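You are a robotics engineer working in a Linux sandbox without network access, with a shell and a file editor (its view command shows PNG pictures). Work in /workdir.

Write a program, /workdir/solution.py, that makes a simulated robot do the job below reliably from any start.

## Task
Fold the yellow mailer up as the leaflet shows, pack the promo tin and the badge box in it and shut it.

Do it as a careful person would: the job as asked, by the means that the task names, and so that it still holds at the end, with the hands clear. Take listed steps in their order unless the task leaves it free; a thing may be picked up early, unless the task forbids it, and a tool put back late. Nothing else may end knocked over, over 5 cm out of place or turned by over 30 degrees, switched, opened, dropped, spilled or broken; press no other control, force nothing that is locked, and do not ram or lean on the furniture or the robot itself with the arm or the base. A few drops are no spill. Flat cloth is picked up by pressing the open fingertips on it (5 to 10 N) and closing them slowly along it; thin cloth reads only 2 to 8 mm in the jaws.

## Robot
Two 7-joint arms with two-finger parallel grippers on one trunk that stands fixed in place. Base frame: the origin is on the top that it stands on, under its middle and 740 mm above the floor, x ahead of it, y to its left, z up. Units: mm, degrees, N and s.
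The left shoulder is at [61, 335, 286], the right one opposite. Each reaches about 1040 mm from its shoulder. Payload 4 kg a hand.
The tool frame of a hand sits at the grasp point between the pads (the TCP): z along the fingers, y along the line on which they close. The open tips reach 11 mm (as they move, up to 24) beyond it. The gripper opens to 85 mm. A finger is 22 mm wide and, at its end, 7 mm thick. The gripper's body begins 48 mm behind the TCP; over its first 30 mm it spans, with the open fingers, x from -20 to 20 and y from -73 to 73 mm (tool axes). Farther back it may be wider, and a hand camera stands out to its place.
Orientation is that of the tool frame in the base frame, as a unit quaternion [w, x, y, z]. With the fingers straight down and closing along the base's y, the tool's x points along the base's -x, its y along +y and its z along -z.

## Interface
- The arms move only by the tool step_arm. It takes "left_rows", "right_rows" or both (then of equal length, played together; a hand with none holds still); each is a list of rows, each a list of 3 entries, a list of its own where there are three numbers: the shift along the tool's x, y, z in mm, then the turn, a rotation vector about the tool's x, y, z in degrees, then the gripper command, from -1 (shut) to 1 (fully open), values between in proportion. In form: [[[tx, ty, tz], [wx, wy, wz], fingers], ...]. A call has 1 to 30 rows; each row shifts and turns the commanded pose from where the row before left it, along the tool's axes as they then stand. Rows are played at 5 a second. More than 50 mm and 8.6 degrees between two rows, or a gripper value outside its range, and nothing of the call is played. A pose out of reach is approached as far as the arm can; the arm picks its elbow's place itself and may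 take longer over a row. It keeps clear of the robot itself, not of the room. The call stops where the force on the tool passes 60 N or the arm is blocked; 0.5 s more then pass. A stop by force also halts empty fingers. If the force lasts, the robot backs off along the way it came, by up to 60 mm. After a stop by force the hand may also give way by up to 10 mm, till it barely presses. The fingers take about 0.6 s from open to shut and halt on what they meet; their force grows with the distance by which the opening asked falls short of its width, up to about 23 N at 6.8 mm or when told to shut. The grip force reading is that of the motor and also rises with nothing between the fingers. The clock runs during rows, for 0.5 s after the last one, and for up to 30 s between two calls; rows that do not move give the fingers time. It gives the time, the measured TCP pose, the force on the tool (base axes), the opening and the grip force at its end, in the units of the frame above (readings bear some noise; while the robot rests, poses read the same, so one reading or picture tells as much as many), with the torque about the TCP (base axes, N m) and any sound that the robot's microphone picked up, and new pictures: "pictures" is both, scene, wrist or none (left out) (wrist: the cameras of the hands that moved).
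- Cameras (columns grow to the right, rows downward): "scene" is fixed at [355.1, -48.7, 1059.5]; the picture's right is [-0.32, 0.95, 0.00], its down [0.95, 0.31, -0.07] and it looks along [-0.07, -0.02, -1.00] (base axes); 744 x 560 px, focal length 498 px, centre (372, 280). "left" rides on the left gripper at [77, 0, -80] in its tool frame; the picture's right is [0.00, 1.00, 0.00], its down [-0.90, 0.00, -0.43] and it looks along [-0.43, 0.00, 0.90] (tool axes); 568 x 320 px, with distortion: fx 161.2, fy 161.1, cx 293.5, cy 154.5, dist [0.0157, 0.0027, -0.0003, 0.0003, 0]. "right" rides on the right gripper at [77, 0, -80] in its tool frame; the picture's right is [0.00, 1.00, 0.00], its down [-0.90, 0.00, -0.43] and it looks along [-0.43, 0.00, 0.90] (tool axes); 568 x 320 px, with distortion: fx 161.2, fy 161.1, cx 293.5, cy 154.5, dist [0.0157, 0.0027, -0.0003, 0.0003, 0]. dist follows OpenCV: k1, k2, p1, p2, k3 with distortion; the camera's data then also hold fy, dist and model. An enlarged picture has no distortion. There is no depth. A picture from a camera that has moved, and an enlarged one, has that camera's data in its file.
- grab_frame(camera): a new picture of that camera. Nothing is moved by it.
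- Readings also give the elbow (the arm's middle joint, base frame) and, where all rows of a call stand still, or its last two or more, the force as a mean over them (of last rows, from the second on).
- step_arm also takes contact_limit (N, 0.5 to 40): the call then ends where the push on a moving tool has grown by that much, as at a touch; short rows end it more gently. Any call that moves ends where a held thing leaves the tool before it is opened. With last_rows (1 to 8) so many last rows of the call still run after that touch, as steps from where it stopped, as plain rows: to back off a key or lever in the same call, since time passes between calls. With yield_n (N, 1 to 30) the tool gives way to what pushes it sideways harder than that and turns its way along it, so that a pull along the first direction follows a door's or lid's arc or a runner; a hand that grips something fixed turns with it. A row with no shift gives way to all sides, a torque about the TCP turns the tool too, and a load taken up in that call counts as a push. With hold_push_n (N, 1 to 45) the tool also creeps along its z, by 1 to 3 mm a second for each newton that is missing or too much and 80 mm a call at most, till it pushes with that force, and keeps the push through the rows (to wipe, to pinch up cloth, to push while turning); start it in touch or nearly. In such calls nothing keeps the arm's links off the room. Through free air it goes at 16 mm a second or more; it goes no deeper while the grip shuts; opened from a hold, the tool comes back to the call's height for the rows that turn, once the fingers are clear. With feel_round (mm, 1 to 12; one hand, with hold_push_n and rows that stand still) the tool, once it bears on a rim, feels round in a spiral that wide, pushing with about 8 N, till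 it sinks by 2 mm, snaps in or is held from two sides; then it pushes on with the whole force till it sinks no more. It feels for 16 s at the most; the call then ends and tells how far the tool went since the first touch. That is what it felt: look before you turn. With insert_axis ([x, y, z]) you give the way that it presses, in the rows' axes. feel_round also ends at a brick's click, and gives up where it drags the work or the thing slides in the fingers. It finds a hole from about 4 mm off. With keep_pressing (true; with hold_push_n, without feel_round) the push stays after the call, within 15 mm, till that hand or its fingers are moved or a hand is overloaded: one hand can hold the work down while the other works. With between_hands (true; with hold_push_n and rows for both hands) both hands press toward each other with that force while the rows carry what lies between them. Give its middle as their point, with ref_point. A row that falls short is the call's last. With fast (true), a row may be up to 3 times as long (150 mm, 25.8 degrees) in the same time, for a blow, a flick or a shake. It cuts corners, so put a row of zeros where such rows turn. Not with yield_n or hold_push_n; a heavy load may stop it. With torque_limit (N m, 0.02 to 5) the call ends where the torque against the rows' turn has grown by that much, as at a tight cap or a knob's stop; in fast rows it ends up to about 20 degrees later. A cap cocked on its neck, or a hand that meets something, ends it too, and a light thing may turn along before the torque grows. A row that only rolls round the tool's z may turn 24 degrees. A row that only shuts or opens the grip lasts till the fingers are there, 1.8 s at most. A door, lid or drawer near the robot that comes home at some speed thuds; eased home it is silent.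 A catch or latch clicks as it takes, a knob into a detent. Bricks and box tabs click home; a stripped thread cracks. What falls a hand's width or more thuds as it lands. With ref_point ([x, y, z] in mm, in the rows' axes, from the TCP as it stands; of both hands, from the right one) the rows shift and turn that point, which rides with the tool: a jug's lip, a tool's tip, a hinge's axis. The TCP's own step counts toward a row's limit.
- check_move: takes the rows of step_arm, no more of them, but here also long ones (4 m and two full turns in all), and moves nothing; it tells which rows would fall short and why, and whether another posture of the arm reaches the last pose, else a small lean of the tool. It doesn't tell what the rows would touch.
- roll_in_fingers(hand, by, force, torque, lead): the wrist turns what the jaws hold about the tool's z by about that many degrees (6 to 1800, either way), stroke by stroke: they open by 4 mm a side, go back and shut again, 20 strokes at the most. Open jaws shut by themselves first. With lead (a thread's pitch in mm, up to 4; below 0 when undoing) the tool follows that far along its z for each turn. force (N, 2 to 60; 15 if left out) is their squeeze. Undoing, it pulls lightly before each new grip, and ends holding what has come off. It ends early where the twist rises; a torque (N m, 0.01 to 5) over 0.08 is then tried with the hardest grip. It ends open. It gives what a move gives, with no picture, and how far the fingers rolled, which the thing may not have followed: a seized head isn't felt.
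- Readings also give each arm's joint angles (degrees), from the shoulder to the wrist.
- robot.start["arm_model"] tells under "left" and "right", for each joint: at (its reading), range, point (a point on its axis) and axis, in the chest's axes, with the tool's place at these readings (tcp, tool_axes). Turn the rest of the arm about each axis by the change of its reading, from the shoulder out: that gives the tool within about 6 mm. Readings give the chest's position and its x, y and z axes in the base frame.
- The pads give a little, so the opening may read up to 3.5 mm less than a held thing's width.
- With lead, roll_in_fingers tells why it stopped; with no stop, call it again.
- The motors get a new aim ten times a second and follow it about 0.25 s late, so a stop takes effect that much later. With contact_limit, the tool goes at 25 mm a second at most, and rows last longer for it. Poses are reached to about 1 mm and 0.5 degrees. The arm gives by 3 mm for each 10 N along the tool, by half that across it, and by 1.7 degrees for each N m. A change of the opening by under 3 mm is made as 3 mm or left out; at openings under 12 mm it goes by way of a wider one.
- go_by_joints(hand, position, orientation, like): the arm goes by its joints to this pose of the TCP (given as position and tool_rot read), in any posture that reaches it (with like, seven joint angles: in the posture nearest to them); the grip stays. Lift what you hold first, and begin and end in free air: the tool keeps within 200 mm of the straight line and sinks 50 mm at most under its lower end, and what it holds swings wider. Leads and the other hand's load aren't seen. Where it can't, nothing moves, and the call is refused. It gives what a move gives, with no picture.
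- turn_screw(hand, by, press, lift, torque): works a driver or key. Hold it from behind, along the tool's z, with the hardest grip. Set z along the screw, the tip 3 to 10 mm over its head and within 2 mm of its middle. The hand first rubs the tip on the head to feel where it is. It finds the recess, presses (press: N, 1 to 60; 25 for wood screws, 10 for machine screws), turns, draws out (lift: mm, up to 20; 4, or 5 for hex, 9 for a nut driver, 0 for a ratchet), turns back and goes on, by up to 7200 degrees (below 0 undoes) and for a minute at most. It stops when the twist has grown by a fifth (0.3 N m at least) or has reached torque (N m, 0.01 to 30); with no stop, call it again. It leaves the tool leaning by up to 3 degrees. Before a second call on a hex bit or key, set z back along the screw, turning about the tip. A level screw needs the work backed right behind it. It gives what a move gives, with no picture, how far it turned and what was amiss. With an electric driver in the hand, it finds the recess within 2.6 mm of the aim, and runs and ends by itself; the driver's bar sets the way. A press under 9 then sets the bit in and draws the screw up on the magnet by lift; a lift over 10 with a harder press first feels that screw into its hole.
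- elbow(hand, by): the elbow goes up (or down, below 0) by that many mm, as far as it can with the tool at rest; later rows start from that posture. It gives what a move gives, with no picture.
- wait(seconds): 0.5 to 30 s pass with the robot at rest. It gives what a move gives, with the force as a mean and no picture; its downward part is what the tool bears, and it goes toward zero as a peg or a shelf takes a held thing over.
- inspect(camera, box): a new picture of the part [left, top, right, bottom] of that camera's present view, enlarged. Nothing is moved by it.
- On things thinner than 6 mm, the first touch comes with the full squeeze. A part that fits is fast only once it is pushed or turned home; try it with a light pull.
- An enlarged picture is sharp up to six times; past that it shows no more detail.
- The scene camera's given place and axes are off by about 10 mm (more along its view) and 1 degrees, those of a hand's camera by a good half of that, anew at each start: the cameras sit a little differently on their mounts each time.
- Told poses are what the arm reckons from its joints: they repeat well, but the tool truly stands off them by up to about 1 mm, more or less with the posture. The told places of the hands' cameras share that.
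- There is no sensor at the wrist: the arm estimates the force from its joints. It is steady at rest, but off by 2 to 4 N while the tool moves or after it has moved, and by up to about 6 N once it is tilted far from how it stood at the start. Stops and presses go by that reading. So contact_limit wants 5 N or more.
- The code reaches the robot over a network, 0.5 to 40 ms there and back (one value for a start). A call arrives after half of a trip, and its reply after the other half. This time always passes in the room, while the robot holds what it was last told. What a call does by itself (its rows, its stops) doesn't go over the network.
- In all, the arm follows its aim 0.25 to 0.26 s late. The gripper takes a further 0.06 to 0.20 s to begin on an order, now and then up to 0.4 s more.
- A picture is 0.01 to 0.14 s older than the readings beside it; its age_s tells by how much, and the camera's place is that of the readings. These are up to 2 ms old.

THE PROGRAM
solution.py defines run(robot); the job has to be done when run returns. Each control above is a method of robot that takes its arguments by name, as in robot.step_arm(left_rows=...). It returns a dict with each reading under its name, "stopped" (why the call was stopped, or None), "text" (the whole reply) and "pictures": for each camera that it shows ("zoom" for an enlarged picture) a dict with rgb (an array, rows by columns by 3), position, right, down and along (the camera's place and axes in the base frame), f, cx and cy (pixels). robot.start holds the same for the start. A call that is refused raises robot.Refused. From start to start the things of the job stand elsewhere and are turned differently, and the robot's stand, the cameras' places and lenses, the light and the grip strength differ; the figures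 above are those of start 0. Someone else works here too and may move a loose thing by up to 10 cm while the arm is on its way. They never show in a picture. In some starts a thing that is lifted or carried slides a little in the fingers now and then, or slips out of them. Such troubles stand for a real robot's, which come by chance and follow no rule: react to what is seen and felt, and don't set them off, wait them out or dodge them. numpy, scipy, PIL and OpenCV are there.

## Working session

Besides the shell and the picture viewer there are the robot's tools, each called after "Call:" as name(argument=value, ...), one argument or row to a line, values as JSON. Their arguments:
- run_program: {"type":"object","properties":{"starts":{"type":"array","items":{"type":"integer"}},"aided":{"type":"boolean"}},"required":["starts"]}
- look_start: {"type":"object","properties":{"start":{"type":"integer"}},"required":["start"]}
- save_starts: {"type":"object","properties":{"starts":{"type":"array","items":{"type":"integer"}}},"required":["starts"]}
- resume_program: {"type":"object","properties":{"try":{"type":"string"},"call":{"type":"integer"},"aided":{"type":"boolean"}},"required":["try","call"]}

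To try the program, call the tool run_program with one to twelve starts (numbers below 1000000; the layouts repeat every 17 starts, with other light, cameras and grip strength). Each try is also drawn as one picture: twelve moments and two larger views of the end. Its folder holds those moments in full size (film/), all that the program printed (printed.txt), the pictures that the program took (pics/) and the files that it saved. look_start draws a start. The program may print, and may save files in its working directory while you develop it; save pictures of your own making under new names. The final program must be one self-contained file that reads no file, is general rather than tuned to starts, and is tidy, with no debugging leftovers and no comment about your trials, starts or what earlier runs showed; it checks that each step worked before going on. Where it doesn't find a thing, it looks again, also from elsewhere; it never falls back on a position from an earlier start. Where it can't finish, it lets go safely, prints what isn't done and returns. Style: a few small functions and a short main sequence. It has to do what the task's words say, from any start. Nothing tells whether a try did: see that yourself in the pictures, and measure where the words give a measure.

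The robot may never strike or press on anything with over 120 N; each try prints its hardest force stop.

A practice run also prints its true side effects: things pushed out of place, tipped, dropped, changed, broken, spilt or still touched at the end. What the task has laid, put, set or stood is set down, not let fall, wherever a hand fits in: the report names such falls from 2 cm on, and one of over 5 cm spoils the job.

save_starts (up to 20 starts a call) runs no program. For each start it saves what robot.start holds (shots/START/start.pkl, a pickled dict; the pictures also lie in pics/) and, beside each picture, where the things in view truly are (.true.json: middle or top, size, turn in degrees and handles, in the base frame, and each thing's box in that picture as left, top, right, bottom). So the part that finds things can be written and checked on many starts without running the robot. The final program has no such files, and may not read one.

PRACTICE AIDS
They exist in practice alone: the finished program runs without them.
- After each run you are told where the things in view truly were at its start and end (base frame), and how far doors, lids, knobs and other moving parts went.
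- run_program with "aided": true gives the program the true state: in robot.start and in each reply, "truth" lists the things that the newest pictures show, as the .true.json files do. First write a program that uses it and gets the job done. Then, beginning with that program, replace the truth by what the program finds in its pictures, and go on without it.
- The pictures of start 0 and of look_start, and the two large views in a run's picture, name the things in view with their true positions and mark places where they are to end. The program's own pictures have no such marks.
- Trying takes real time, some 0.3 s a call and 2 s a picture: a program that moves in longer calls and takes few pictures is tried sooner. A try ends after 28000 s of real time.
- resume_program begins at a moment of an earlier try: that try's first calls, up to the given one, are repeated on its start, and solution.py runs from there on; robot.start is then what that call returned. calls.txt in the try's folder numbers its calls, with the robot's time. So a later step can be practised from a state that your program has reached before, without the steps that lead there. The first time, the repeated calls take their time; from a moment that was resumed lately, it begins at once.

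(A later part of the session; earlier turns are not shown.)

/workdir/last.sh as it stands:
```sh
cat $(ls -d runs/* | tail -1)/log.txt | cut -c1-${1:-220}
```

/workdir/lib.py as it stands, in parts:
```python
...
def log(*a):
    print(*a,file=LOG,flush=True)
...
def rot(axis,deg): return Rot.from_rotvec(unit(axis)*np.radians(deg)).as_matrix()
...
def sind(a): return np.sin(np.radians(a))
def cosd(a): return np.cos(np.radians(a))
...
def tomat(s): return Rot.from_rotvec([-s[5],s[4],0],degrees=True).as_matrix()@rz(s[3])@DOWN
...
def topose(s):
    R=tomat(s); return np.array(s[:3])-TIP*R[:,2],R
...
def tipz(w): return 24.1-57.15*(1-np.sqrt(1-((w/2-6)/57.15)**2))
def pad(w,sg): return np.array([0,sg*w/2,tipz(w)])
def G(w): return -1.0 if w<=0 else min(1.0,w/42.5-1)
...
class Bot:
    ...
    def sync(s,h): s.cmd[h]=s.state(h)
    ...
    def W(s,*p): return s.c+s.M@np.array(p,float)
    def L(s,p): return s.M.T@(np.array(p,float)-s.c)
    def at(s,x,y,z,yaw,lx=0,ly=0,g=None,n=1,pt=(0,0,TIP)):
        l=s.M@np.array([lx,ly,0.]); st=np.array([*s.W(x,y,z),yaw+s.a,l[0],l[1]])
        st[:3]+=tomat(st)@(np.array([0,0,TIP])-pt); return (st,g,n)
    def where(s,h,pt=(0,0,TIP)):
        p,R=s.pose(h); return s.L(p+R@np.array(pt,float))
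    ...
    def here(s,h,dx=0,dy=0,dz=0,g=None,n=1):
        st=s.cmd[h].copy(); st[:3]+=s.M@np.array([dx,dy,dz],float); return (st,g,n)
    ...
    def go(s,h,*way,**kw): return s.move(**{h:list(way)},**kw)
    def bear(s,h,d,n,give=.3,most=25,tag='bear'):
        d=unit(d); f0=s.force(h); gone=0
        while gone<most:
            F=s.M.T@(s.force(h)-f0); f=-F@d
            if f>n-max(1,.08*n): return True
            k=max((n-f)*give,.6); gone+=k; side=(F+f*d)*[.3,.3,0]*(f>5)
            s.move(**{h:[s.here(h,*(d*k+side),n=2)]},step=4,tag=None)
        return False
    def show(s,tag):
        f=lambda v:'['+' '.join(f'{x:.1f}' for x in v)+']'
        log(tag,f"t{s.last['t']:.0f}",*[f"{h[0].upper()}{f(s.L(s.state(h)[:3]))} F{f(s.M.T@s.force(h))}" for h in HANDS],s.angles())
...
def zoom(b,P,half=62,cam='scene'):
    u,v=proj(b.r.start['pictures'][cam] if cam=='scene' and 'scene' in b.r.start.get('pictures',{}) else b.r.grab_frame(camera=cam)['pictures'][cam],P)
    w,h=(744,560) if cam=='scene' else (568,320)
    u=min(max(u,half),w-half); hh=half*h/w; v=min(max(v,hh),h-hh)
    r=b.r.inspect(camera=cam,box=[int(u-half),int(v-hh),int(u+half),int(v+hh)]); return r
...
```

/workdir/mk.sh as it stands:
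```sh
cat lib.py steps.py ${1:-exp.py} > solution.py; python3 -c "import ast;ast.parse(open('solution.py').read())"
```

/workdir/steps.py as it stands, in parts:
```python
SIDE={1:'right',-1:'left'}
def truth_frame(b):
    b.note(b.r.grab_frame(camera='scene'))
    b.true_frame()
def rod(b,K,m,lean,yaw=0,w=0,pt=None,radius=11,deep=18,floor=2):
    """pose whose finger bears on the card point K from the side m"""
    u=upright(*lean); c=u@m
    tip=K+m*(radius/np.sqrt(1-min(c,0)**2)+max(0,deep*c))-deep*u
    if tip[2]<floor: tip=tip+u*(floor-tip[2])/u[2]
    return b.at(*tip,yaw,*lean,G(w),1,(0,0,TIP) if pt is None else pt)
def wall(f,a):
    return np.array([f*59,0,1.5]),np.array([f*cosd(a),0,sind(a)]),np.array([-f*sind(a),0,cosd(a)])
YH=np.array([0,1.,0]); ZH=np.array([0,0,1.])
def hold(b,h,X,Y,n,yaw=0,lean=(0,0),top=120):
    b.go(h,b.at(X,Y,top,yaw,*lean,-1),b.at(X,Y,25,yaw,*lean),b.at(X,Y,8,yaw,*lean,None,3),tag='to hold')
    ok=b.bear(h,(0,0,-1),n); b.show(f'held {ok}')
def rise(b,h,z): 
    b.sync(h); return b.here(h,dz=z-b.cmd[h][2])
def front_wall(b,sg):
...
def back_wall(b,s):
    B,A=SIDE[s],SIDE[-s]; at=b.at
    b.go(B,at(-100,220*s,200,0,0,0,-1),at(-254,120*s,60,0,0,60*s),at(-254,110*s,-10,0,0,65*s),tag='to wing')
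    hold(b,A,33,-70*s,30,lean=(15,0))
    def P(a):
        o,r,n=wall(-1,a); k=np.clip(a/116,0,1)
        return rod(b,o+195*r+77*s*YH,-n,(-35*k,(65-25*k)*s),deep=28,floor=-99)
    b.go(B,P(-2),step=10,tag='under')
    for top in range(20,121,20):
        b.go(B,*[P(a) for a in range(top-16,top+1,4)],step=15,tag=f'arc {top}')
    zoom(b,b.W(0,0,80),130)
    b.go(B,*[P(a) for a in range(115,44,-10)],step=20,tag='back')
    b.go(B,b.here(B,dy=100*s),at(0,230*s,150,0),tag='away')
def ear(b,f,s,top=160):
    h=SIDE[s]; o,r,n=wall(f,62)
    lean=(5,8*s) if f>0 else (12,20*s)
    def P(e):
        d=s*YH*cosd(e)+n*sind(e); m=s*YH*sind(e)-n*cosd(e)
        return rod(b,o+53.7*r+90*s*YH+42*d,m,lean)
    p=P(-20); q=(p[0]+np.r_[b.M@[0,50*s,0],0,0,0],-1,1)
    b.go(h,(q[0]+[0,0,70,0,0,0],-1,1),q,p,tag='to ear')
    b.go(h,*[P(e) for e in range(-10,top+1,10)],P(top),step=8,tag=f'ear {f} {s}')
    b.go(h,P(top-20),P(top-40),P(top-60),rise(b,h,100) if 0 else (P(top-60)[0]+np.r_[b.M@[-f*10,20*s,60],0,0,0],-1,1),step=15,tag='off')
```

Call:
resume_program(
  try="019_start3",
  call=32,
  aided=true,
)

```text
start 3: the program ran to its end; ended at 120 s after 26 calls; force stops 0; side effects: mailer is still touched; picture: runs/020_start3/film.png
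truly, at the start (base frame, mm): yellow mailer middle [228.0, -77.0, 2.0], turned 103.0 degrees; promo tin middle [152.0, 239.0, 10.0], turned -137.0 degrees; yellow mailer inside top [224.0, -78.0, 3.0], turned 103.0 degrees; badge box middle [205.0, -372.0, 10.0], turned -47.0 degrees; yellow mailer right front ear middle [288.0, 57.0, 2.0], turned to -0.0 degrees (shut 90.0, open 0.0); yellow mailer front wall middle [316.0, -56.0, 2.0], turned to 0.0 degrees (shut 90.0, open 0.0); yellow mailer left front ear middle [342.0, -169.0, 2.0], turned to -0.0 degrees (shut 90.0, open 0.0); yellow mailer right outer wall middle [199.0, 45.0, 2.0], turned to -0.0 degrees (shut 90.0, open 0.0); yellow mailer right wall top middle [191.0, 79.0, 2.0], turned to 0.0 degrees (shut 90.0, open 0.0); yellow mailer right inner wall middle [183.0, 112.0, 2.0], turned to 0.0 degrees (shut 90.0, open 0.0); yellow mailer left inner wall middle [273.0, -266.0, 2.0], turned to 0.0 degrees (shut 90.0, open 0.0); yellow mailer left outer wall middle [257.0, -198.0, 2.0], turned to -0.0 degrees (shut 90.0, open 0.0); yellow mailer left wall top middle [265.0, -232.0, 2.0], turned to 0.0 degrees (shut 90.0, open 0.0); yellow mailer right back ear middle [114.0, 15.0, 2.0], turned to 0.0 degrees (shut 90.0, open 0.0); yellow mailer back wall middle [140.0, -98.0, 2.0], turned to -0.0 degrees (shut 90.0, open 0.0)
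truly, at the end (base frame, mm): yellow mailer middle [313.0, -64.0, 2.0], turned -90.0 degrees; promo tin middle [152.0, 239.0, 10.0], turned -137.0 degrees; yellow mailer inside top [317.0, -64.0, 3.0], turned -90.0 degrees; badge box middle [205.0, -372.0, 10.0], turned -47.0 degrees; yellow mailer left front ear middle [233.0, 51.0, 24.0], turned to -0.0 degrees (shut 90.0, open 0.0); yellow mailer left outer wall middle [312.0, 61.0, 2.0], turned to 0.3 degrees (shut 90.0, open 0.0); yellow mailer front wall middle [233.0, -65.0, 25.0], turned to 49.2 degrees (shut 90.0, open 0.0); yellow mailer right front ear middle [254.0, -160.0, 41.0], turned to 77.3 degrees (shut 90.0, open 0.0); yellow mailer left wall top middle [312.0, 95.0, 2.0], turned to -0.0 degrees (shut 90.0, open 0.0); yellow mailer left back ear middle [394.0, 52.0, 22.0], turned to 0.2 degrees (shut 90.0, open 0.0); yellow mailer left inner wall middle [312.0, 130.0, 2.0], turned to -0.0 degrees (shut 90.0, open 0.0); yellow mailer right outer wall middle [313.0, -189.0, 2.0], turned to 0.0 degrees (shut 90.0, open 0.0); yellow mailer back wall middle [395.0, -64.0, 23.0], turned to 42.0 degrees (shut 90.0, open 0.0); yellow mailer right back ear middle [378.0, -162.0, 40.0], turned to 72.3 degrees (shut 90.0, open 0.0); yellow mailer right wall top middle [313.0, -224.0, 2.0], turned to -0.0 degrees (shut 90.0, open 0.0); yellow mailer right inner wall middle [313.0, -259.0, 2.0], turned to -0.0 degrees (shut 90.0, open 0.0)
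truly, parts that move: yellow mailer right front ear turns from 90 (shut) to 0 (open) degrees: -0 at the start, -0 to 150.8 on the way, 77.3 at the end; yellow mailer front wall turns from 90 (shut) to 0 (open) degrees: 0 at the start, 0 to 116.2 on the way, 49.2 at the end; yellow mailer left front ear turns from 90 (shut) to 0 (open) degrees: -0 at the start, -0 to -0 on the way, -0 at the end; yellow mailer right outer wall turns from 90 (shut) to 0 (open) degrees: -0 at the start, -0 to 0.1 on the way, 0 at the end; yellow mailer right wall top turns from 90 (shut) to 0 (open) degrees: 0 at the start, 0 to 0 on the way, -0 at the end; yellow mailer right inner wall turns from 90 (shut) to 0 (open) degrees: 0 at the start, 0 to 0 on the way, -0 at the end; yellow mailer left inner wall turns from 90 (shut) to 0 (open) degrees: 0 at the start, 0 to 0 on the way, -0 at the end; yellow mailer left outer wall turns from 90 (shut) to 0 (open) degrees: -0 at the start, -0 to 0.3 on the way, 0.3 at the end
```

```bash
cd /workdir && sh last.sh 330
```

```text
to wing t74 R[-253.5 110.9 -10.2] F[-1.9 1.4 -0.7]    M[0,0,2|0|0]
to hold t79 L[33.9 -70.3 6.4] F[-1.5 -0.7 -0.3]   fw=55 M[0,0,2|0|0]
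held True t82 L[33.3 -69.7 5.2] F[0.0 -3.9 29.7] R[-253.6 110.8 -9.8] F[-1.9 1.2 -1.1] fw=55 M[0,0,2|0|0]
under t84 ([0.0 -3.7 29.7]) R[-253.1 52.7 -29.8] F[-0.8 2.5 -0.6]   fw=55 M[0,0,2|0|0]
arc 20 t85 ([-0.3 -3.8 29.6]) R[-243.9 54.0 43.0] F[-2.6 2.9 -4.0]   bw=14 fw=55 lid=10 M[-1,0,2|0|0]
arc 40 t87 ([-0.7 -4.0 29.7]) R[-211.3 54.8 102.7] F[-2.0 2.2 -3.1]   bw=34 fw=55 lid=11 M[-2,-1,2|1|0]
arc 60 t88 ([-0.5 -3.9 29.8]) R[-158.3 56.1 148.8] F[-2.4 1.8 -3.0]   bw=55 fw=55 lid=10 M[-2,-1,2|1|0]
arc 80 t90 ([-0.6 -3.9 29.7]) R[-100.7 58.2 173.7] F[-3.1 1.0 -2.5]   bw=75 fw=55 lid=10 M[-2,-1,2|1|0]
arc 100 t91 ([-0.8 -3.8 29.6]) R[-38.7 58.6 181.4] F[-3.5 0.2 -1.5]   bw=95 fw=55 lid=9 M[-2,-1,2|1|0]
arc 120 t93 ([1.6 -2.8 25.2]) R[23.7 59.1 171.6] F[-5.8 -1.3 1.3]   bw=112 fw=55 lid=8 tf=5 M[1,1,2|-1|0]
back t96 ([-0.8 -1.3 28.4]) R[-199.1 55.3 115.6] F[-0.1 0.8 -0.7]   bw=49 fw=55 lid=1 tf=1 M[1,1,2|-1|0]
away t100 ([-1.0 -1.3 28.5]) R[1.0 231.1 150.4] F[-0.6 0.4 0.0]   bw=49 fw=55 M[1,1,2|-1|0]
to ear t102 ([-0.8 -1.0 28.5]) R[-112.5 119.3 19.2] F[-2.4 1.6 -0.9]   bw=50 fw=55 rbe=3 M[0,0,2|0|0]
ear -1 1 t108 ([-0.8 -1.1 28.4]) R[-54.9 53.8 49.9] F[0.4 2.4 0.0]   bw=44 fw=55 rbe=142 M[0,1,2|0|0]
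off t111 ([-0.8 -1.1 28.3]) R[-37.6 115.9 113.6] F[-0.4 0.4 -2.3]   bw=42 fw=55 rbe=72 M[0,1,2|0|0]
to ear t114 ([-1.0 -0.8 28.5]) R[106.9 123.8 19.8] F[-0.4 1.4 -1.3]   bw=42 fw=56 rbe=72 rfe=2 M[0,1,2|0|0]
ear 1 1 t118 ([-0.9 -0.9 28.3]) R[55.1 55.2 47.5] F[-1.1 2.1 -1.3]   bw=42 fw=50 rbe=72 rfe=151 M[-1,0,2|0|0]
off t120 ([-0.8 -0.9 28.4]) R[34.1 115.3 113.6] F[0.5 -0.7 -2.2]   bw=42 fw=49 rbe=72 rfe=77 M[-1,0,2|0|0]
ears t120 L[33.7 -69.5 5.1] F[-0.8 -0.9 28.4] R[34.1 115.3 113.6] F[0.5 -0.7 -2.2] bw=42 fw=49 rbe=72 rfe=77 M[-1,0,2|0|0]
```

```bash
cd /workdir
python3 - <<'E'
s=open('steps.py').read()
old=s[s.index("def hold("):s.index("def rise(")]
s=s.replace(old,'''def hold(b,s,X=15,Y=60,n=28,lean=(0,8),top=120):
    h=SIDE[s]; p=lambda z,k=1:b.at(X,Y*s,z,90*s,lean[0],lean[1]*s,-1,k)
    b.go(h,p(top),p(25),p(8,3),tag='to hold')
    ok=b.bear(h,(0,0,-1),n); b.show(f'held {ok}')
def park(b,s,yaw=None,z=170):
    h=SIDE[s]; b.go(h,rise(b,h,z),b.at(0,230*s,z,90*s if yaw is None else yaw,0,0,-1),tag=None)
''')
s=s.replace("hold(b,A,33,-70*s,30,lean=(15,0))","hold(b,-s,33,70,30,(15,0))")
old=s[s.index("    for top in range(20,121,20):"):s.index("    b.go(B,b.here(B,dy=100*s)")]
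s=s.replace(old,"""    b.go(B,*[P(a) for a in range(4,113,4)],P(112),step=15,tag=f'arc')
    b.go(B,*[P(a) for a in range(105,34,-10)],step=20,tag='back')
""")
s=s.replace("at(0,230*s,150,0),tag='away'","at(0,230*s,150,90*s),tag='away'")
s=s.replace("o,r,n=wall(f,62)","o,r,n=wall(f,52 if f>0 else 46)").replace("42*d,m,lean)","42*d,m,lean,90*s)")
s+='''
def side_wall(b,s):
    h=SIDE[s]; at=b.at; w=30; pt=pad(w,s); X=-31; o=np.array([X,93*s,1.5])
    b.go(h,at(X,240*s,120,180,0,8*s,G(w),1,pt),at(X,234*s,15,180,0,8*s,G(w),1,pt),at(X,234*s,3,180,0,8*s,G(w),3,pt),tag='to side')
    b.bear(h,(0,0,-1),4); b.bear(h,(0,-s,0),8,give=.45); b.show('edge')
    st=b.cmd[h]; c=b.L(topose(st)[0]+tomat(st)@pt)-o
    b.go(h,*[at(*(rot([s,0,0],a)@c+o),180,0,8*s,G(w),1,pt) for a in range(2,41,2)],step=5,tag='lift')
    b.go(h,b.here(h,dy=35*s,dz=15),at(X,250*s,15,180,0,25*s,-1),tag='under')
    def P(a):
        r=s*YH*cosd(a)+ZH*sind(a); return rod(b,o+130*r,s*YH*sind(a)-ZH*cosd(a),(0,25*s),180,deep=25,floor=8)
    b.go(h,*[P(a) for a in range(6,99,4)],step=12,tag='side up')
    b.go(h,*[P(a) for a in range(90,29,-10)],step=20,tag='back')
def erect(b,s):
    B,A=SIDE[s],SIDE[-s]; at=b.at
    def P(a,up=0,g=None):
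        o,r,n=wall(-1,a); return at(*(o+(28+up*cosd(18))*r+(30+up*sind(18))*n+90*s*YH),0,a-72,0,g)
    b.go(B,at(0,200*s,190,0,0,0,G(44)),P(42,90),P(42,30),P(42),tag='to ear')
    b.go(B,b.here(B,g=-1,n=5),tag='grip')
    b.go(B,*[P(a) for a in range(46,97,4)],step=6,tag='erect')
    def S(w,lean,z,X=-12): return at(X,-95*s,z,-80*s,lean,-8*s,G(w),1,pad(w,s)+[0,7*s,0])
    b.go(A,rise(b,A,100),S(72,-19,100),S(72,-19,70),tag='over ear')
    b.go(A,S(72,-19,57),step=4,tag='over ear')
    b.bear(A,(0,0,-1),25); b.show('on ear'); zoom(b,b.W(0,0,30),90)
    b.go(B,b.here(B,g=G(30),n=4),rise(b,B,130),tag='let go')
    def F(a):
        o,r,n=wall(1,a); return rod(b,o+62*r+25*s*YH,-n,(0,0),0,deep=18)
    b.go(B,at(120,25*s,120,0,0,0,-1),F(35),*[F(a) for a in range(40,96,5)],step=10,tag='front up')
    st=b.cmd[A]; pt=pad(72,s)+[0,7*s,0]; c=b.L(topose(st)[0]+tomat(st)@pt); log('finger2',c)
    T=lambda w,lean:at(*c,-80*s,lean,-8*s,G(w),1,pad(w,s)+[0,7*s,0])
    b.go(A,*[T(72,l) for l in range(-16,3,3)],tag='tilt')
    b.go(A,*[T(w,2) for w in (69,69,66,66,63,63,63)],tag='close')
    b.go(B,b.here(B,dx=12),b.here(B,dx=12,dz=90),tag='off'); zoom(b,b.W(0,0,30),90)
def roll(b,s):
    h=SIDE[s]; at=b.at; w=54; mid=pad(w,s)+[0,3.5*s,0]
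    def P(a):
        r=s*YH*cosd(a)+ZH*sind(a); return rod(b,np.array([5,93*s,1.5])+130*r,s*YH*sind(a)-ZH*cosd(a),(0,20*s),0,w,mid,6,18)
    def Q(a):
        r=ZH*cosd(a)-s*YH*sind(a); m=s*YH*cosd(a)+ZH*sind(a)
        return at(*(np.array([5,91*s,65])+52*r+6*m),0,0,20*s*max(0,1-a/60),G(w),1,mid)
    p=P(25)
    b.go(h,at(5,260*s,150,0,0,20*s,G(w)),(p[0]+np.r_[b.M@[0,20*s,0],0,0,0],G(w),1),p,tag='to side')
    b.go(h,*[P(a) for a in range(30,91,5)],step=12,tag='side up')
    for top in (40,80): b.go(h,*[Q(a) for a in range(top-32,top+1,8)],step=8,tag=f'over {top}')
    for w1,z in ((54,60),(50,48),(42,38),(32,30),(20,25),(12,22),(0,22)):
        b.go(h,at(5,(95.5-max(w1,10)/2)*s,z,0,0,0,G(w1),3,(0,0,tipz(w1))),step=4,tag=f'plunge {w1}')
    b.go(h,b.here(h,n=4),tag='pinch'); zoom(b,b.W(0,0,30),90)
'''
open('steps.py','w').write(s)
E
cat > exp.py <<'E'
def run(robot):
    b=Bot(robot); s=1; truth_frame(b)
    back_wall(b,s); truth_frame(b)
    ear(b,-1,s); ear(b,1,s); hold(b,s); park(b,-s)
    ear(b,-1,-s); ear(b,1,-s); truth_frame(b); side_wall(b,-s)
    b.go(SIDE[-s],rise(b,SIDE[-s],170)); hold(b,-s,top=170); park(b,s); truth_frame(b)
    side_wall(b,s); zoom(b,b.W(0,0,30),130); truth_frame(b); b.show('sides')
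E
sh mk.sh
```

```text
(no output)
```

Call:
resume_program(
  try="019_start3",
  call=32,
  aided=true,
)

```text
start 3: the program ran to its end; ended at 230 s after 71 calls; force stops 1, the hardest at 60 N; side effects: mailer is still touched; picture: runs/021_start3/film.png
truly, at the start (base frame, mm): yellow mailer middle [228.0, -77.0, 2.0], turned 103.0 degrees; promo tin middle [152.0, 239.0, 10.0], turned -137.0 degrees; yellow mailer inside top [224.0, -78.0, 3.0], turned 103.0 degrees; badge box middle [205.0, -372.0, 10.0], turned -47.0 degrees; yellow mailer right front ear middle [288.0, 57.0, 2.0], turned to -0.0 degrees (shut 90.0, open 0.0); yellow mailer front wall middle [316.0, -56.0, 2.0], turned to 0.0 degrees (shut 90.0, open 0.0); yellow mailer left front ear middle [342.0, -169.0, 2.0], turned to -0.0 degrees (shut 90.0, open 0.0); yellow mailer right outer wall middle [199.0, 45.0, 2.0], turned to -0.0 degrees (shut 90.0, open 0.0); yellow mailer right wall top middle [191.0, 79.0, 2.0], turned to 0.0 degrees (shut 90.0, open 0.0); yellow mailer right inner wall middle [183.0, 112.0, 2.0], turned to 0.0 degrees (shut 90.0, open 0.0); yellow mailer left inner wall middle [273.0, -266.0, 2.0], turned to 0.0 degrees (shut 90.0, open 0.0); yellow mailer left outer wall middle [257.0, -198.0, 2.0], turned to -0.0 degrees (shut 90.0, open 0.0); yellow mailer left wall top middle [265.0, -232.0, 2.0], turned to 0.0 degrees (shut 90.0, open 0.0); yellow mailer right back ear middle [114.0, 15.0, 2.0], turned to 0.0 degrees (shut 90.0, open 0.0); yellow mailer back wall middle [140.0, -98.0, 2.0], turned to -0.0 degrees (shut 90.0, open 0.0)
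truly, at the end (base frame, mm): yellow mailer middle [326.0, -95.0, 2.0], turned -83.0 degrees; promo tin middle [152.0, 239.0, 10.0], turned -137.0 degrees; badge box middle [205.0, -372.0, 10.0], turned -47.0 degrees; yellow mailer left front ear middle [253.0, -7.0, 41.0], turned to 75.1 degrees (shut 90.0, open 0.0); yellow mailer left outer wall middle [312.0, 29.0, 2.0], turned to 0.2 degrees (shut 90.0, open 0.0); yellow mailer right inner wall middle [349.0, -288.0, 2.0], turned to -0.5 degrees (shut 90.0, open 0.0); yellow mailer right wall top middle [345.0, -254.0, 2.0], turned to -0.5 degrees (shut 90.0, open 0.0); yellow mailer left back ear middle [380.0, 10.0, 40.0], turned to 72.0 degrees (shut 90.0, open 0.0); yellow mailer left wall top middle [308.0, 63.0, 2.0], turned to 5.3 degrees (shut 90.0, open 0.0); yellow mailer front wall middle [246.0, -105.0, 24.0], turned to 45.3 degrees (shut 90.0, open 0.0); yellow mailer right outer wall middle [341.0, -219.0, 2.0], turned to 0.5 degrees (shut 90.0, open 0.0); yellow mailer right back ear middle [404.0, -188.0, 39.0], turned to 64.1 degrees (shut 90.0, open 0.0); yellow mailer left inner wall middle [304.0, 97.0, 5.0], turned to -0.6 degrees (shut 90.0, open 0.0); yellow mailer back wall middle [409.0, -86.0, 22.0], turned to 40.1 degrees (shut 90.0, open 0.0); yellow mailer right front ear middle [276.0, -195.0, 41.0], turned to 82.7 degrees (shut 90.0, open 0.0); yellow mailer right lid wing middle [482.0, -180.0, 88.0], turned to 30.0 degrees (shut 90.0, open 0.0)
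truly, parts that move: yellow mailer right front ear turns from 90 (shut) to 0 (open) degrees: -0 at the start, -0 to 162.4 on the way, 82.7 at the end; yellow mailer front wall turns from 90 (shut) to 0 (open) degrees: 0 at the start, 0 to 55 on the way, 45.3 at the end; yellow mailer left front ear turns from 90 (shut) to 0 (open) degrees: -0 at the start, -0 to 148.1 on the way, 75.1 at the end; yellow mailer right outer wall turns from 90 (shut) to 0 (open) degrees: -0 at the start, -0 to 0.7 on the way, 0.5 at the end; yellow mailer right wall top turns from 90 (shut) to 0 (open) degrees: 0 at the start, -0.6 to 0 on the way, -0.5 at the end; yellow mailer right inner wall turns from 90 (shut) to 0 (open) degrees: 0 at the start, -0.5 to 0 on the way, -0.5 at the end; yellow mailer left inner wall turns from 90 (shut) to 0 (open) degrees: 0 at the start, -0.8 to 0.1 on the way, -0.6 at the end; yellow mailer left outer wall turns from 90 (shut) to 0 (open) degrees: -0 at the start, -0 to 1 on the way, 0.2 at the end
```

```bash
cd /workdir && sh last.sh 330
```

```text
to wing t74 R[-253.4 110.7 -10.3] F[-1.8 2.4 -1.3]    M[0,0,2|0|0]
to hold t85 L[32.4 -70.8 7.2] F[-0.5 0.1 0.1]   fw=55 M[0,0,2|0|0]
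held True t89 L[32.2 -70.6 2.7] F[0.5 -3.2 30.3] R[-253.7 111.2 -9.9] F[-1.5 0.8 -1.1] fw=55 M[0,0,2|0|0]
under t91 ([-0.9 -2.9 29.8]) R[-252.7 52.4 -29.6] F[-1.1 2.3 -1.7]   fw=55 M[0,0,2|0|0]
arc t97 ([-0.5 -2.3 29.6]) R[-0.4 60.0 177.3] F[-2.5 1.0 -1.6]   bw=107 fw=55 lid=8 tf=1 M[-2,0,2|1|0]
back t101 ([-0.7 -2.2 29.7]) R[-221.2 54.4 89.0] F[-1.0 1.1 -2.0]   bw=46 fw=55 lid=1 tf=1 M[-2,0,2|1|0]
away t112 ([-0.8 -2.2 29.3]) R[1.4 230.9 150.7] F[-0.8 0.3 -1.7]   bw=46 fw=55 M[-2,0,2|1|0]
to ear t115 ([-0.6 -1.8 29.4]) R[-125.3 120.5 3.5] F[-2.7 5.8 -0.3]   bw=44 fw=55 rbe=-2 M[0,0,2|0|0]
ear -1 1 t121 ([-3.8 -5.7 29.0]) R[-71.0 53.5 51.1] F[0.4 1.8 -1.6]   bw=47 fw=55 low=1 lid=-1 rbe=130 rlw=30 M[-11,-9,2|7|0]
off t123 ([-4.0 -5.7 28.6]) R[-56.6 115.9 114.6] F[-0.2 0.0 -2.6]   bw=45 fw=55 low=1 rbe=65 rlw=30 M[-11,-9,2|7|0]
to ear t126 ([-3.5 -5.4 28.8]) R[113.1 122.9 9.6] F[0.4 0.4 -0.8]   bw=45 fw=55 low=1 M[-10,-9,2|7|0]
ear 1 1 t131 ([-3.3 -5.1 28.8]) R[64.8 56.3 47.4] F[-0.8 0.6 0.6]   bw=45 fw=44 low=1 rbe=65 rfe=162 M[-10,-9,2|7|0]
off t133 ([-3.1 -5.0 28.8]) R[47.2 115.6 113.5] F[0.2 -0.0 -2.9]   bw=45 fw=44 low=1 rbe=65 rfe=84 M[-10,-9,2|7|0]
to hold t135 ([-2.9 -4.8 28.7]) R[16.2 60.8 8.3] F[0.6 0.1 0.3]   bw=45 fw=44 low=1 rbe=65 rfe=84 M[-10,-9,2|7|0]
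held True t138 L[30.6 -73.3 2.7] F[-2.7 -4.6 28.5] R[16.3 60.5 3.7] F[2.6 1.7 27.1] bw=45 fw=44 low=1 rbe=65 rfe=84 M[-10,-8,2|7|0]
to ear t144 L[-121.1 -118.7 -10.8] F[-1.0 -5.3 1.3] ([3.2 6.2 27.6])   bw=43 fw=45 lbe=28 rbe=64 rfe=83 M[-13,13,2|1|0]
ear -1 -1 t150 L[-69.2 -53.4 37.8] F[-0.6 -1.5 -1.5] ([3.2 6.0 27.4])   bw=43 fw=45 lbe=142 lid=-1 rbe=64 rfe=83 M[-13,13,2|1|0]
off t152 L[-55.8 -115.1 102.5] F[-1.2 -0.7 -1.1] ([3.2 5.8 27.3])   bw=40 fw=45 lbe=72 rbe=64 rfe=83 M[-13,12,2|1|0]
to ear t156 L[115.7 -128.5 1.7] F[-0.6 -8.3 13.7] ([3.1 5.5 27.0])   bw=40 fw=45 lbe=72 rbe=64 rfe=83 M[-13,12,2|1|0]
ear 1 -1 t160 L[66.2 -55.7 36.0] F[-2.5 -1.7 0.3] ([1.8 10.3 27.4])   bw=40 fw=45 lbe=72 lfe=148 rbe=64 rfe=83 M[-10,18,2|5|0]
off t162 L[47.6 -114.9 101.6] F[-0.4 0.7 -0.1] ([1.6 9.9 27.1])   bw=40 fw=45 lbe=72 lfe=76 rbe=64 rfe=83 M[-10,18,2|5|0]
to side t167 L[-28.9 -221.8 0.5] F[0.1 -7.3 23.3] w32.8 ([2.6 9.1 27.1])   bw=40 fw=45 lbe=72 lfe=76 rbe=64 rfe=83 M[-0,-1,2|0|0]
edge t175 L[-28.7 -216.6 1.0] F[0.9 -16.5 33.2] R[30.8 43.9 3.6] F[2.6 8.4 26.9] bw=40 fw=45 lbe=72 lfe=76 rbe=64 rfe=83 M[-0,-1,2|0|0]
lift t179 L[-29.4 -177.4 74.0] F[-0.0 -0.2 -0.2] w30.0 ([2.7 8.1 27.2])   bw=40 fw=45 lbe=72 lfe=76 liw=-1 lwt=5 rbe=64 rfe=83 M[-0,-1,2|0|0]
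under t181 L[-28.9 -250.2 4.1] F[-0.7 0.1 -0.4] ([2.5 8.0 26.7])   bw=40 fw=45 lbe=72 lfe=76 liw=-1 lwt=5 rbe=64 rfe=83 M[-0,-1,2|0|0]
side up t183 L[-30.4 -226.8 1.7] F[-0.3 -0.4 0.1] in row 7 (right hand): the force on the tool passed its limit   bw=40 fw=45 lbe=72 lfe=75 liw=-1 lwt=5 rbe=64 rfe=83 row=1 M[2,14,2|0|0]
back t187 L[-30.2 -201.8 31.6] F[-1.8 0.1 1.1]   bw=40 fw=45 lbe=72 lfe=75 liw=-1 lwt=5 rbe=64 rfe=83 row=1 M[2,14,2|0|0]
 t189 L[-29.8 -202.6 170.8] F[-2.1 -0.7 -0.7]   bw=40 fw=45 lbe=72 lfe=75 liw=-1 lid=-1 rbe=64 rfe=83 row=1 M[2,14,2|0|0]
to hold t194 L[14.3 -60.3 8.0] F[-1.0 -0.2 0.8]   bw=40 fw=45 lbe=72 lfe=75 liw=-1 lwt=5 rbe=64 rfe=83 row=1 M[2,14,2|0|0]
held True t199 L[14.1 -60.4 3.9] F[0.1 -2.6 27.2] R[31.3 44.8 4.3] F[1.0 -0.5 -1.4] bw=40 fw=45 lbe=72 lfe=75 liw=-1 lwt=5 rbe=64 rfe=83 row=1 M[2,14,2|0|0]
to side t207 ([-0.2 -2.3 27.1]) R[-30.9 218.9 3.5] F[-0.3 -0.4 1.2] w30.0   bw=40 fw=45 lbe=72 lfe=75 liw=-1 lwt=5 rbe=64 rfe=83 row=1 M[0,0,2|0|0]
edge t215 L[12.4 -74.1 3.9] F[0.0 -2.2 27.2] R[-31.1 211.0 1.8] F[0.8 6.8 4.0] bw=40 fw=45 lbe=72 lfe=75 liw=-1 lwt=5 rbe=64 rfe=83 row=1 M[0,0,2|0|0]
lift t220 ([0.0 -2.1 27.2]) R[-31.3 179.2 84.0] F[-0.6 0.7 -2.8] w30.0   bw=40 fw=45 lbe=72 lfe=75 liw=-1 lwt=5 rbe=64 rlw=30 rwt=-1 M[0,0,2|0|0]
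under t222 ([0.0 -2.1 27.4]) R[-30.9 250.4 14.2] F[0.0 1.0 -0.5]   bw=40 fw=45 lbe=72 lfe=75 liw=-1 lwt=5 rbe=64 rwt=-1 M[0,0,2|0|0]
side up t227 ([-0.2 -2.2 27.2]) R[-31.0 89.4 111.0] F[-0.7 1.9 -1.2]   bw=40 fw=45 lbe=72 lfe=75 liw=-1 lwt=5 rbe=64 rfe=83 rlw=30 M[0,0,2|0|0]
back t230 ([0.0 -2.3 27.1]) R[-30.5 201.1 31.5] F[0.2 0.8 -0.7]   bw=40 fw=45 lbe=72 lfe=75 liw=-1 lwt=5 rbe=64 rfe=83 M[0,0,2|0|0]
sides t230 L[12.4 -74.0 3.9] F[0.0 -2.3 27.1] R[-30.5 201.1 31.5] F[0.2 0.8 -0.7] bw=40 fw=45 lbe=72 lfe=75 liw=-1 lwt=5 rbe=64 rfe=83 M[0,0,2|0|0]
```

```bash
cd /workdir
python3 - <<'E'
s=open('steps.py').read()
s=s.replace("    b.sync(h); return b.here(h,dz=z-b.cmd[h][2])","    return b.here(h,dz=z-b.cmd[h][2])")
s=s.replace("42*d,m,lean,90*s)","42*d,m,lean,0,deep=15,floor=5)")
s=s.replace("p=P(-20);","p=P(-14);").replace("range(-10,top+1,10)],P(top)","range(0,top+1,10)],P(top)")
s=s.replace("at(0,230*s,150,90*s),tag='away'","at(0,230*s,150,0),tag='away'")
old=s[s.index("def side_wall"):s.index("def erect")]
s=s.replace(old,'''def side_wall(b,s,X=0,N=7):
    h=SIDE[s]; at=b.at; w=30; pt=pad(w,s); o=np.array([X,93*s,1.5])
    b.go(h,at(X,240*s,120,0,0,8*s,G(w),1,pt),at(X,231*s,15,0,0,8*s,G(w),1,pt),at(X,231*s,3,0,0,8*s,G(w),3,pt),tag='to side')
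    b.bear(h,(0,0,-1),4); b.show('table'); b.bear(h,(0,-s,0),N,give=.45); b.show('edge')
    st=b.cmd[h]; c=b.L(topose(st)[0]+tomat(st)@pt)-o; log(c,b.where(h,pt))
    for a in (2,4,6,9,12,16,20,25,30,35,40): b.go(h,at(*(rot([s,0,0],a)@c+o),0,0,8*s,G(w),1,pt),step=4,tag=f'lift {a}')
    b.go(h,b.here(h,dy=35*s,dz=15),tag='off')
def side_up(b,s):
    h=SIDE[s]; at=b.at; o=np.array([0,93*s,1.5])
    b.go(h,at(0,250*s,15,0,0,25*s,-1),tag='under')
    def P(a):
        r=s*YH*cosd(a)+ZH*sind(a); return rod(b,o+130*r,s*YH*sind(a)-ZH*cosd(a),(0,25*s),0,deep=25,floor=8)
    b.go(h,*[P(a) for a in range(6,99,4)],step=12,tag='side up')
    b.go(h,*[P(a) for a in range(90,29,-10)],step=20,tag='back')
''')
open('steps.py','w').write(s)
E
cat > exp.py <<'E'
def run(robot):
    b=Bot(robot); s=1; truth_frame(b)
    back_wall(b,s); truth_frame(b)
    ear(b,-1,s); ear(b,1,s); hold(b,s); park(b,-s,0)
    ear(b,-1,-s); ear(b,1,-s); truth_frame(b); side_wall(b,-s); zoom(b,b.W(0,0,30),130)
E
sh mk.sh
```

```text
(no output)
```

Call:
resume_program(
  try="019_start3",
  call=32,
  aided=true,
)

```text
start 3: the program ran to its end; ended at 205 s after 69 calls; force stops 0; side effects: mailer is still touched; picture: runs/022_start3/film.png
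truly, at the start (base frame, mm): yellow mailer middle [228.0, -77.0, 2.0], turned 103.0 degrees; promo tin middle [152.0, 239.0, 10.0], turned -137.0 degrees; yellow mailer inside top [224.0, -78.0, 3.0], turned 103.0 degrees; badge box middle [205.0, -372.0, 10.0], turned -47.0 degrees; yellow mailer right front ear middle [288.0, 57.0, 2.0], turned to -0.0 degrees (shut 90.0, open 0.0); yellow mailer front wall middle [316.0, -56.0, 2.0], turned to 0.0 degrees (shut 90.0, open 0.0); yellow mailer left front ear middle [342.0, -169.0, 2.0], turned to -0.0 degrees (shut 90.0, open 0.0); yellow mailer right outer wall middle [199.0, 45.0, 2.0], turned to -0.0 degrees (shut 90.0, open 0.0); yellow mailer right wall top middle [191.0, 79.0, 2.0], turned to 0.0 degrees (shut 90.0, open 0.0); yellow mailer right inner wall middle [183.0, 112.0, 2.0], turned to 0.0 degrees (shut 90.0, open 0.0); yellow mailer left inner wall middle [273.0, -266.0, 2.0], turned to 0.0 degrees (shut 90.0, open 0.0); yellow mailer left outer wall middle [257.0, -198.0, 2.0], turned to -0.0 degrees (shut 90.0, open 0.0); yellow mailer left wall top middle [265.0, -232.0, 2.0], turned to 0.0 degrees (shut 90.0, open 0.0); yellow mailer right back ear middle [114.0, 15.0, 2.0], turned to 0.0 degrees (shut 90.0, open 0.0); yellow mailer back wall middle [140.0, -98.0, 2.0], turned to -0.0 degrees (shut 90.0, open 0.0)
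truly, at the end (base frame, mm): yellow mailer middle [329.0, -70.0, 2.0], turned -98.0 degrees; promo tin middle [152.0, 239.0, 10.0], turned -137.0 degrees; yellow mailer inside top [333.0, -70.0, 3.0], turned -98.0 degrees; yellow mailer right front ear middle [264.0, -156.0, 41.0], turned to 79.2 degrees (shut 90.0, open 0.0); yellow mailer right outer wall middle [312.0, -193.0, 2.0], turned to 0.3 degrees (shut 90.0, open 0.0); yellow mailer front wall middle [254.0, -59.0, 28.0], turned to 58.2 degrees (shut 90.0, open 0.0); yellow mailer right back ear middle [377.0, -174.0, 41.0], turned to 75.3 degrees (shut 90.0, open 0.0); yellow mailer right wall top middle [307.0, -228.0, 2.0], turned to -0.0 degrees (shut 90.0, open 0.0); yellow mailer left inner wall middle [355.0, 123.0, 2.0], turned to -0.0 degrees (shut 90.0, open 0.0); yellow mailer back wall middle [409.0, -81.0, 24.0], turned to 45.8 degrees (shut 90.0, open 0.0); yellow mailer left wall top middle [351.0, 89.0, 2.0], turned to -0.0 degrees (shut 90.0, open 0.0); yellow mailer right inner wall middle [303.0, -262.0, 2.0], turned to -0.0 degrees (shut 90.0, open 0.0); yellow mailer left outer wall middle [346.0, 54.0, 2.0], turned to 0.4 degrees (shut 90.0, open 0.0); yellow mailer left front ear middle [271.0, 56.0, 28.0], turned to 1.4 degrees (shut 90.0, open 0.0); yellow mailer left back ear middle [404.0, 18.0, 41.0], turned to 73.3 degrees (shut 90.0, open 0.0); yellow mailer right lid wing middle [457.0, -194.0, 88.0], turned to -0.7 degrees (shut 90.0, open 0.0)
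truly, parts that move: yellow mailer right front ear turns from 90 (shut) to 0 (open) degrees: -0 at the start, -0 to 154.8 on the way, 79.2 at the end; yellow mailer front wall turns from 90 (shut) to 0 (open) degrees: 0 at the start, 0 to 74.4 on the way, 58.2 at the end; yellow mailer left front ear turns from 90 (shut) to 0 (open) degrees: -0 at the start, -0 to 1.4 on the way, 1.4 at the end; yellow mailer right outer wall turns from 90 (shut) to 0 (open) degrees: -0 at the start, -0 to 0.3 on the way, 0.3 at the end; yellow mailer right wall top turns from 90 (shut) to 0 (open) degrees: 0 at the start, 0 to 0 on the way, -0 at the end; yellow mailer right inner wall turns from 90 (shut) to 0 (open) degrees: 0 at the start, 0 to 0 on the way, -0 at the end; yellow mailer left inner wall turns from 90 (shut) to 0 (open) degrees: 0 at the start, 0 to 0 on the way, -0 at the end; yellow mailer left outer wall turns from 90 (shut) to 0 (open) degrees: -0 at the start, -0 to 0.5 on the way, 0.4 at the end
```

```bash
cd /workdir && sh last.sh 200 | tail -n +7 | sed 's/lbe=[0-9]* lfe=[0-9]* //; s/([^)]*)//'
```

```text
away t103  R[1.0 230.8 150.8] F[-0.8 -0.5 0.0]   bw=47 fw=55 M[-2,0,2|1|0]
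to ear t106  R[-120.2 121.4 5.3] F[0.0 1.2 -1.6]   bw=41 fw=55 rlw=-1 M[-1,0,2|0|0]
ear -1 1 t112  R[-72.1 54.8 52.0] F[0.1 1.2 -0.3]   bw=40 fw=55 rbe=145 rlw=-1 M[-1,0,2|0|0]
off t114  R[-56.9 116.1 117.9] F[0.1 -0.3 -3.2]   bw=38 fw=55 rbe=75 rlw=-1 M[-1,0,2|0|0]
to ear t117  R[109.9 125.7 15.5] F[0.0 0.0 -0.6]   bw=38 fw=55 rbe=75 M[-1,0,2|0|0]
ear 1 1 t122  R[66.2 55.9 49.4] F[-0.5 0.7 -0.1]   bw=38 fw=47 rbe=75 rfe=155 M[-1,0,2|0|0]
off t124  R[47.1 115.3 116.8] F[0.0 0.1 -1.9]   bw=38 fw=45 rbe=75 rfe=79 M[-1,0,2|0|0]
to hold t136  R[15.9 60.8 8.9] F[0.6 0.1 0.4]   bw=38 fw=45 rbe=75 rfe=79 M[-1,0,2|0|0]
held True t138 L[32.6 -70.2 2.6] F[0.1 -3.2 29.2] R[15.2 60.5 3.4] F[2.3 2.2 26.8] bw=38 fw=45 rbe=75 rfe=79 M[-1,0,2|0|0]
to ear t152 L[-121.5 -121.1 5.2] F[-0.4 -0.5 -1.1]    bw=38 fw=45 rbe=75 rfe=79 M[-1,0,2|0|0]
ear -1 -1 t158 L[-73.7 -53.6 50.9] F[-1.2 -1.1 -0.2]    bw=46 fw=45 lbe=121 llw=-1 rbe=75 rfe=79 M[-14,9,2|-10|0]
off t160 L[-58.1 -115.7 117.0] F[-1.1 -0.5 -1.7]    bw=46 fw=45 lbe=73 llw=-1 rbe=75 rfe=79 M[-14,9,2|-10|0]
to ear t163 L[108.9 -126.0 14.7] F[-0.8 -1.2 0.8]    bw=46 fw=45 rbe=75 rfe=79 rlw=-1 M[-14,8,2|-10|0]
ear 1 -1 t168 L[64.6 -54.7 48.8] F[-1.6 -0.5 0.0]    bw=46 fw=74 rbe=75 rfe=79 rlw=-1 M[-14,8,2|-10|0]
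off t170 L[45.0 -115.0 116.1] F[-0.7 -0.4 -0.3]    bw=46 fw=58 rbe=75 rfe=79 rlw=-1 M[-14,8,2|-10|0]
to side t173 L[-1.7 -246.1 2.1] F[-0.4 -1.4 6.5] w30.0    bw=46 fw=58 rbe=75 rfe=79 M[0,0,2|0|0]
table t175 L[-1.6 -246.2 1.9] F[0.3 -2.1 12.1] R[18.3 59.3 3.6] F[-0.3 6.1 26.4] bw=46 fw=58 rbe=75 rfe=79 M[0,0,2|0|0]
edge t193 L[-2.8 -229.8 1.9] F[0.7 -8.5 14.3] R[18.6 58.6 3.7] F[0.4 4.6 26.5] bw=46 fw=58 rbe=75 rfe=79 M[0,-1,2|0|0]
[  -0.23749784 -117.41980078   -0.3       ] [  -2.93080053 -214.95875915    4.28537133]
lift 2 t194 L[-2.0 -225.2 2.1] F[-1.3 -2.2 3.4] w30.4    bw=46 fw=58 rbe=75 rfe=79 M[0,-1,2|0|0]
lift 4 t195 L[-1.8 -225.2 5.6] F[-1.0 0.3 0.2] w30.0    bw=46 fw=58 rbe=75 rfe=79 M[0,-1,2|0|0]
lift 6 t196 L[-1.8 -225.1 9.8] F[-0.9 -0.8 -0.2] w30.0    bw=46 fw=58 rbe=75 rfe=79 M[0,-1,2|0|0]
lift 9 t197 L[-1.0 -223.6 15.9] F[-0.6 0.3 -1.1] w30.0    bw=46 fw=58 rbe=75 rfe=79 M[0,-1,2|0|0]
lift 12 t198 L[-1.3 -222.8 22.2] F[-0.7 0.8 -1.4] w30.0    bw=46 fw=58 rbe=75 rfe=79 M[0,-1,2|0|0]
lift 16 t199 L[-1.1 -220.7 29.4] F[-0.9 0.4 -0.4] w30.0    bw=46 fw=58 rbe=75 rfe=79 M[0,-1,2|0|0]
lift 20 t200 L[-1.9 -218.6 37.7] F[-0.9 -1.4 0.3] w30.0    bw=46 fw=58 rbe=75 rfe=79 M[0,-1,2|0|0]
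lift 25 t201 L[-1.9 -214.2 46.7] F[-0.5 -0.6 0.2] w30.0    bw=46 fw=58 rbe=75 rfe=79 M[0,-1,2|0|0]
lift 30 t202 L[-1.2 -209.9 55.5] F[-0.6 -0.1 0.1] w30.0    bw=46 fw=58 rbe=75 rfe=79 M[0,-1,2|0|0]
lift 35 t203 L[-1.7 -204.5 64.7] F[-0.6 -1.0 0.0] w30.0    bw=46 fw=58 rbe=75 rfe=79 M[0,-1,2|0|0]
lift 40 t204 L[-1.4 -197.6 72.4] F[-1.0 -0.7 -1.0] w30.0    bw=46 fw=58 rbe=75 rfe=79 M[0,-1,2|0|0]
off t205 L[-1.7 -232.9 88.0] F[-1.2 -0.5 0.2] w30.0    bw=46 fw=58 rbe=75 rfe=79 M[0,-1,2|0|0]
```

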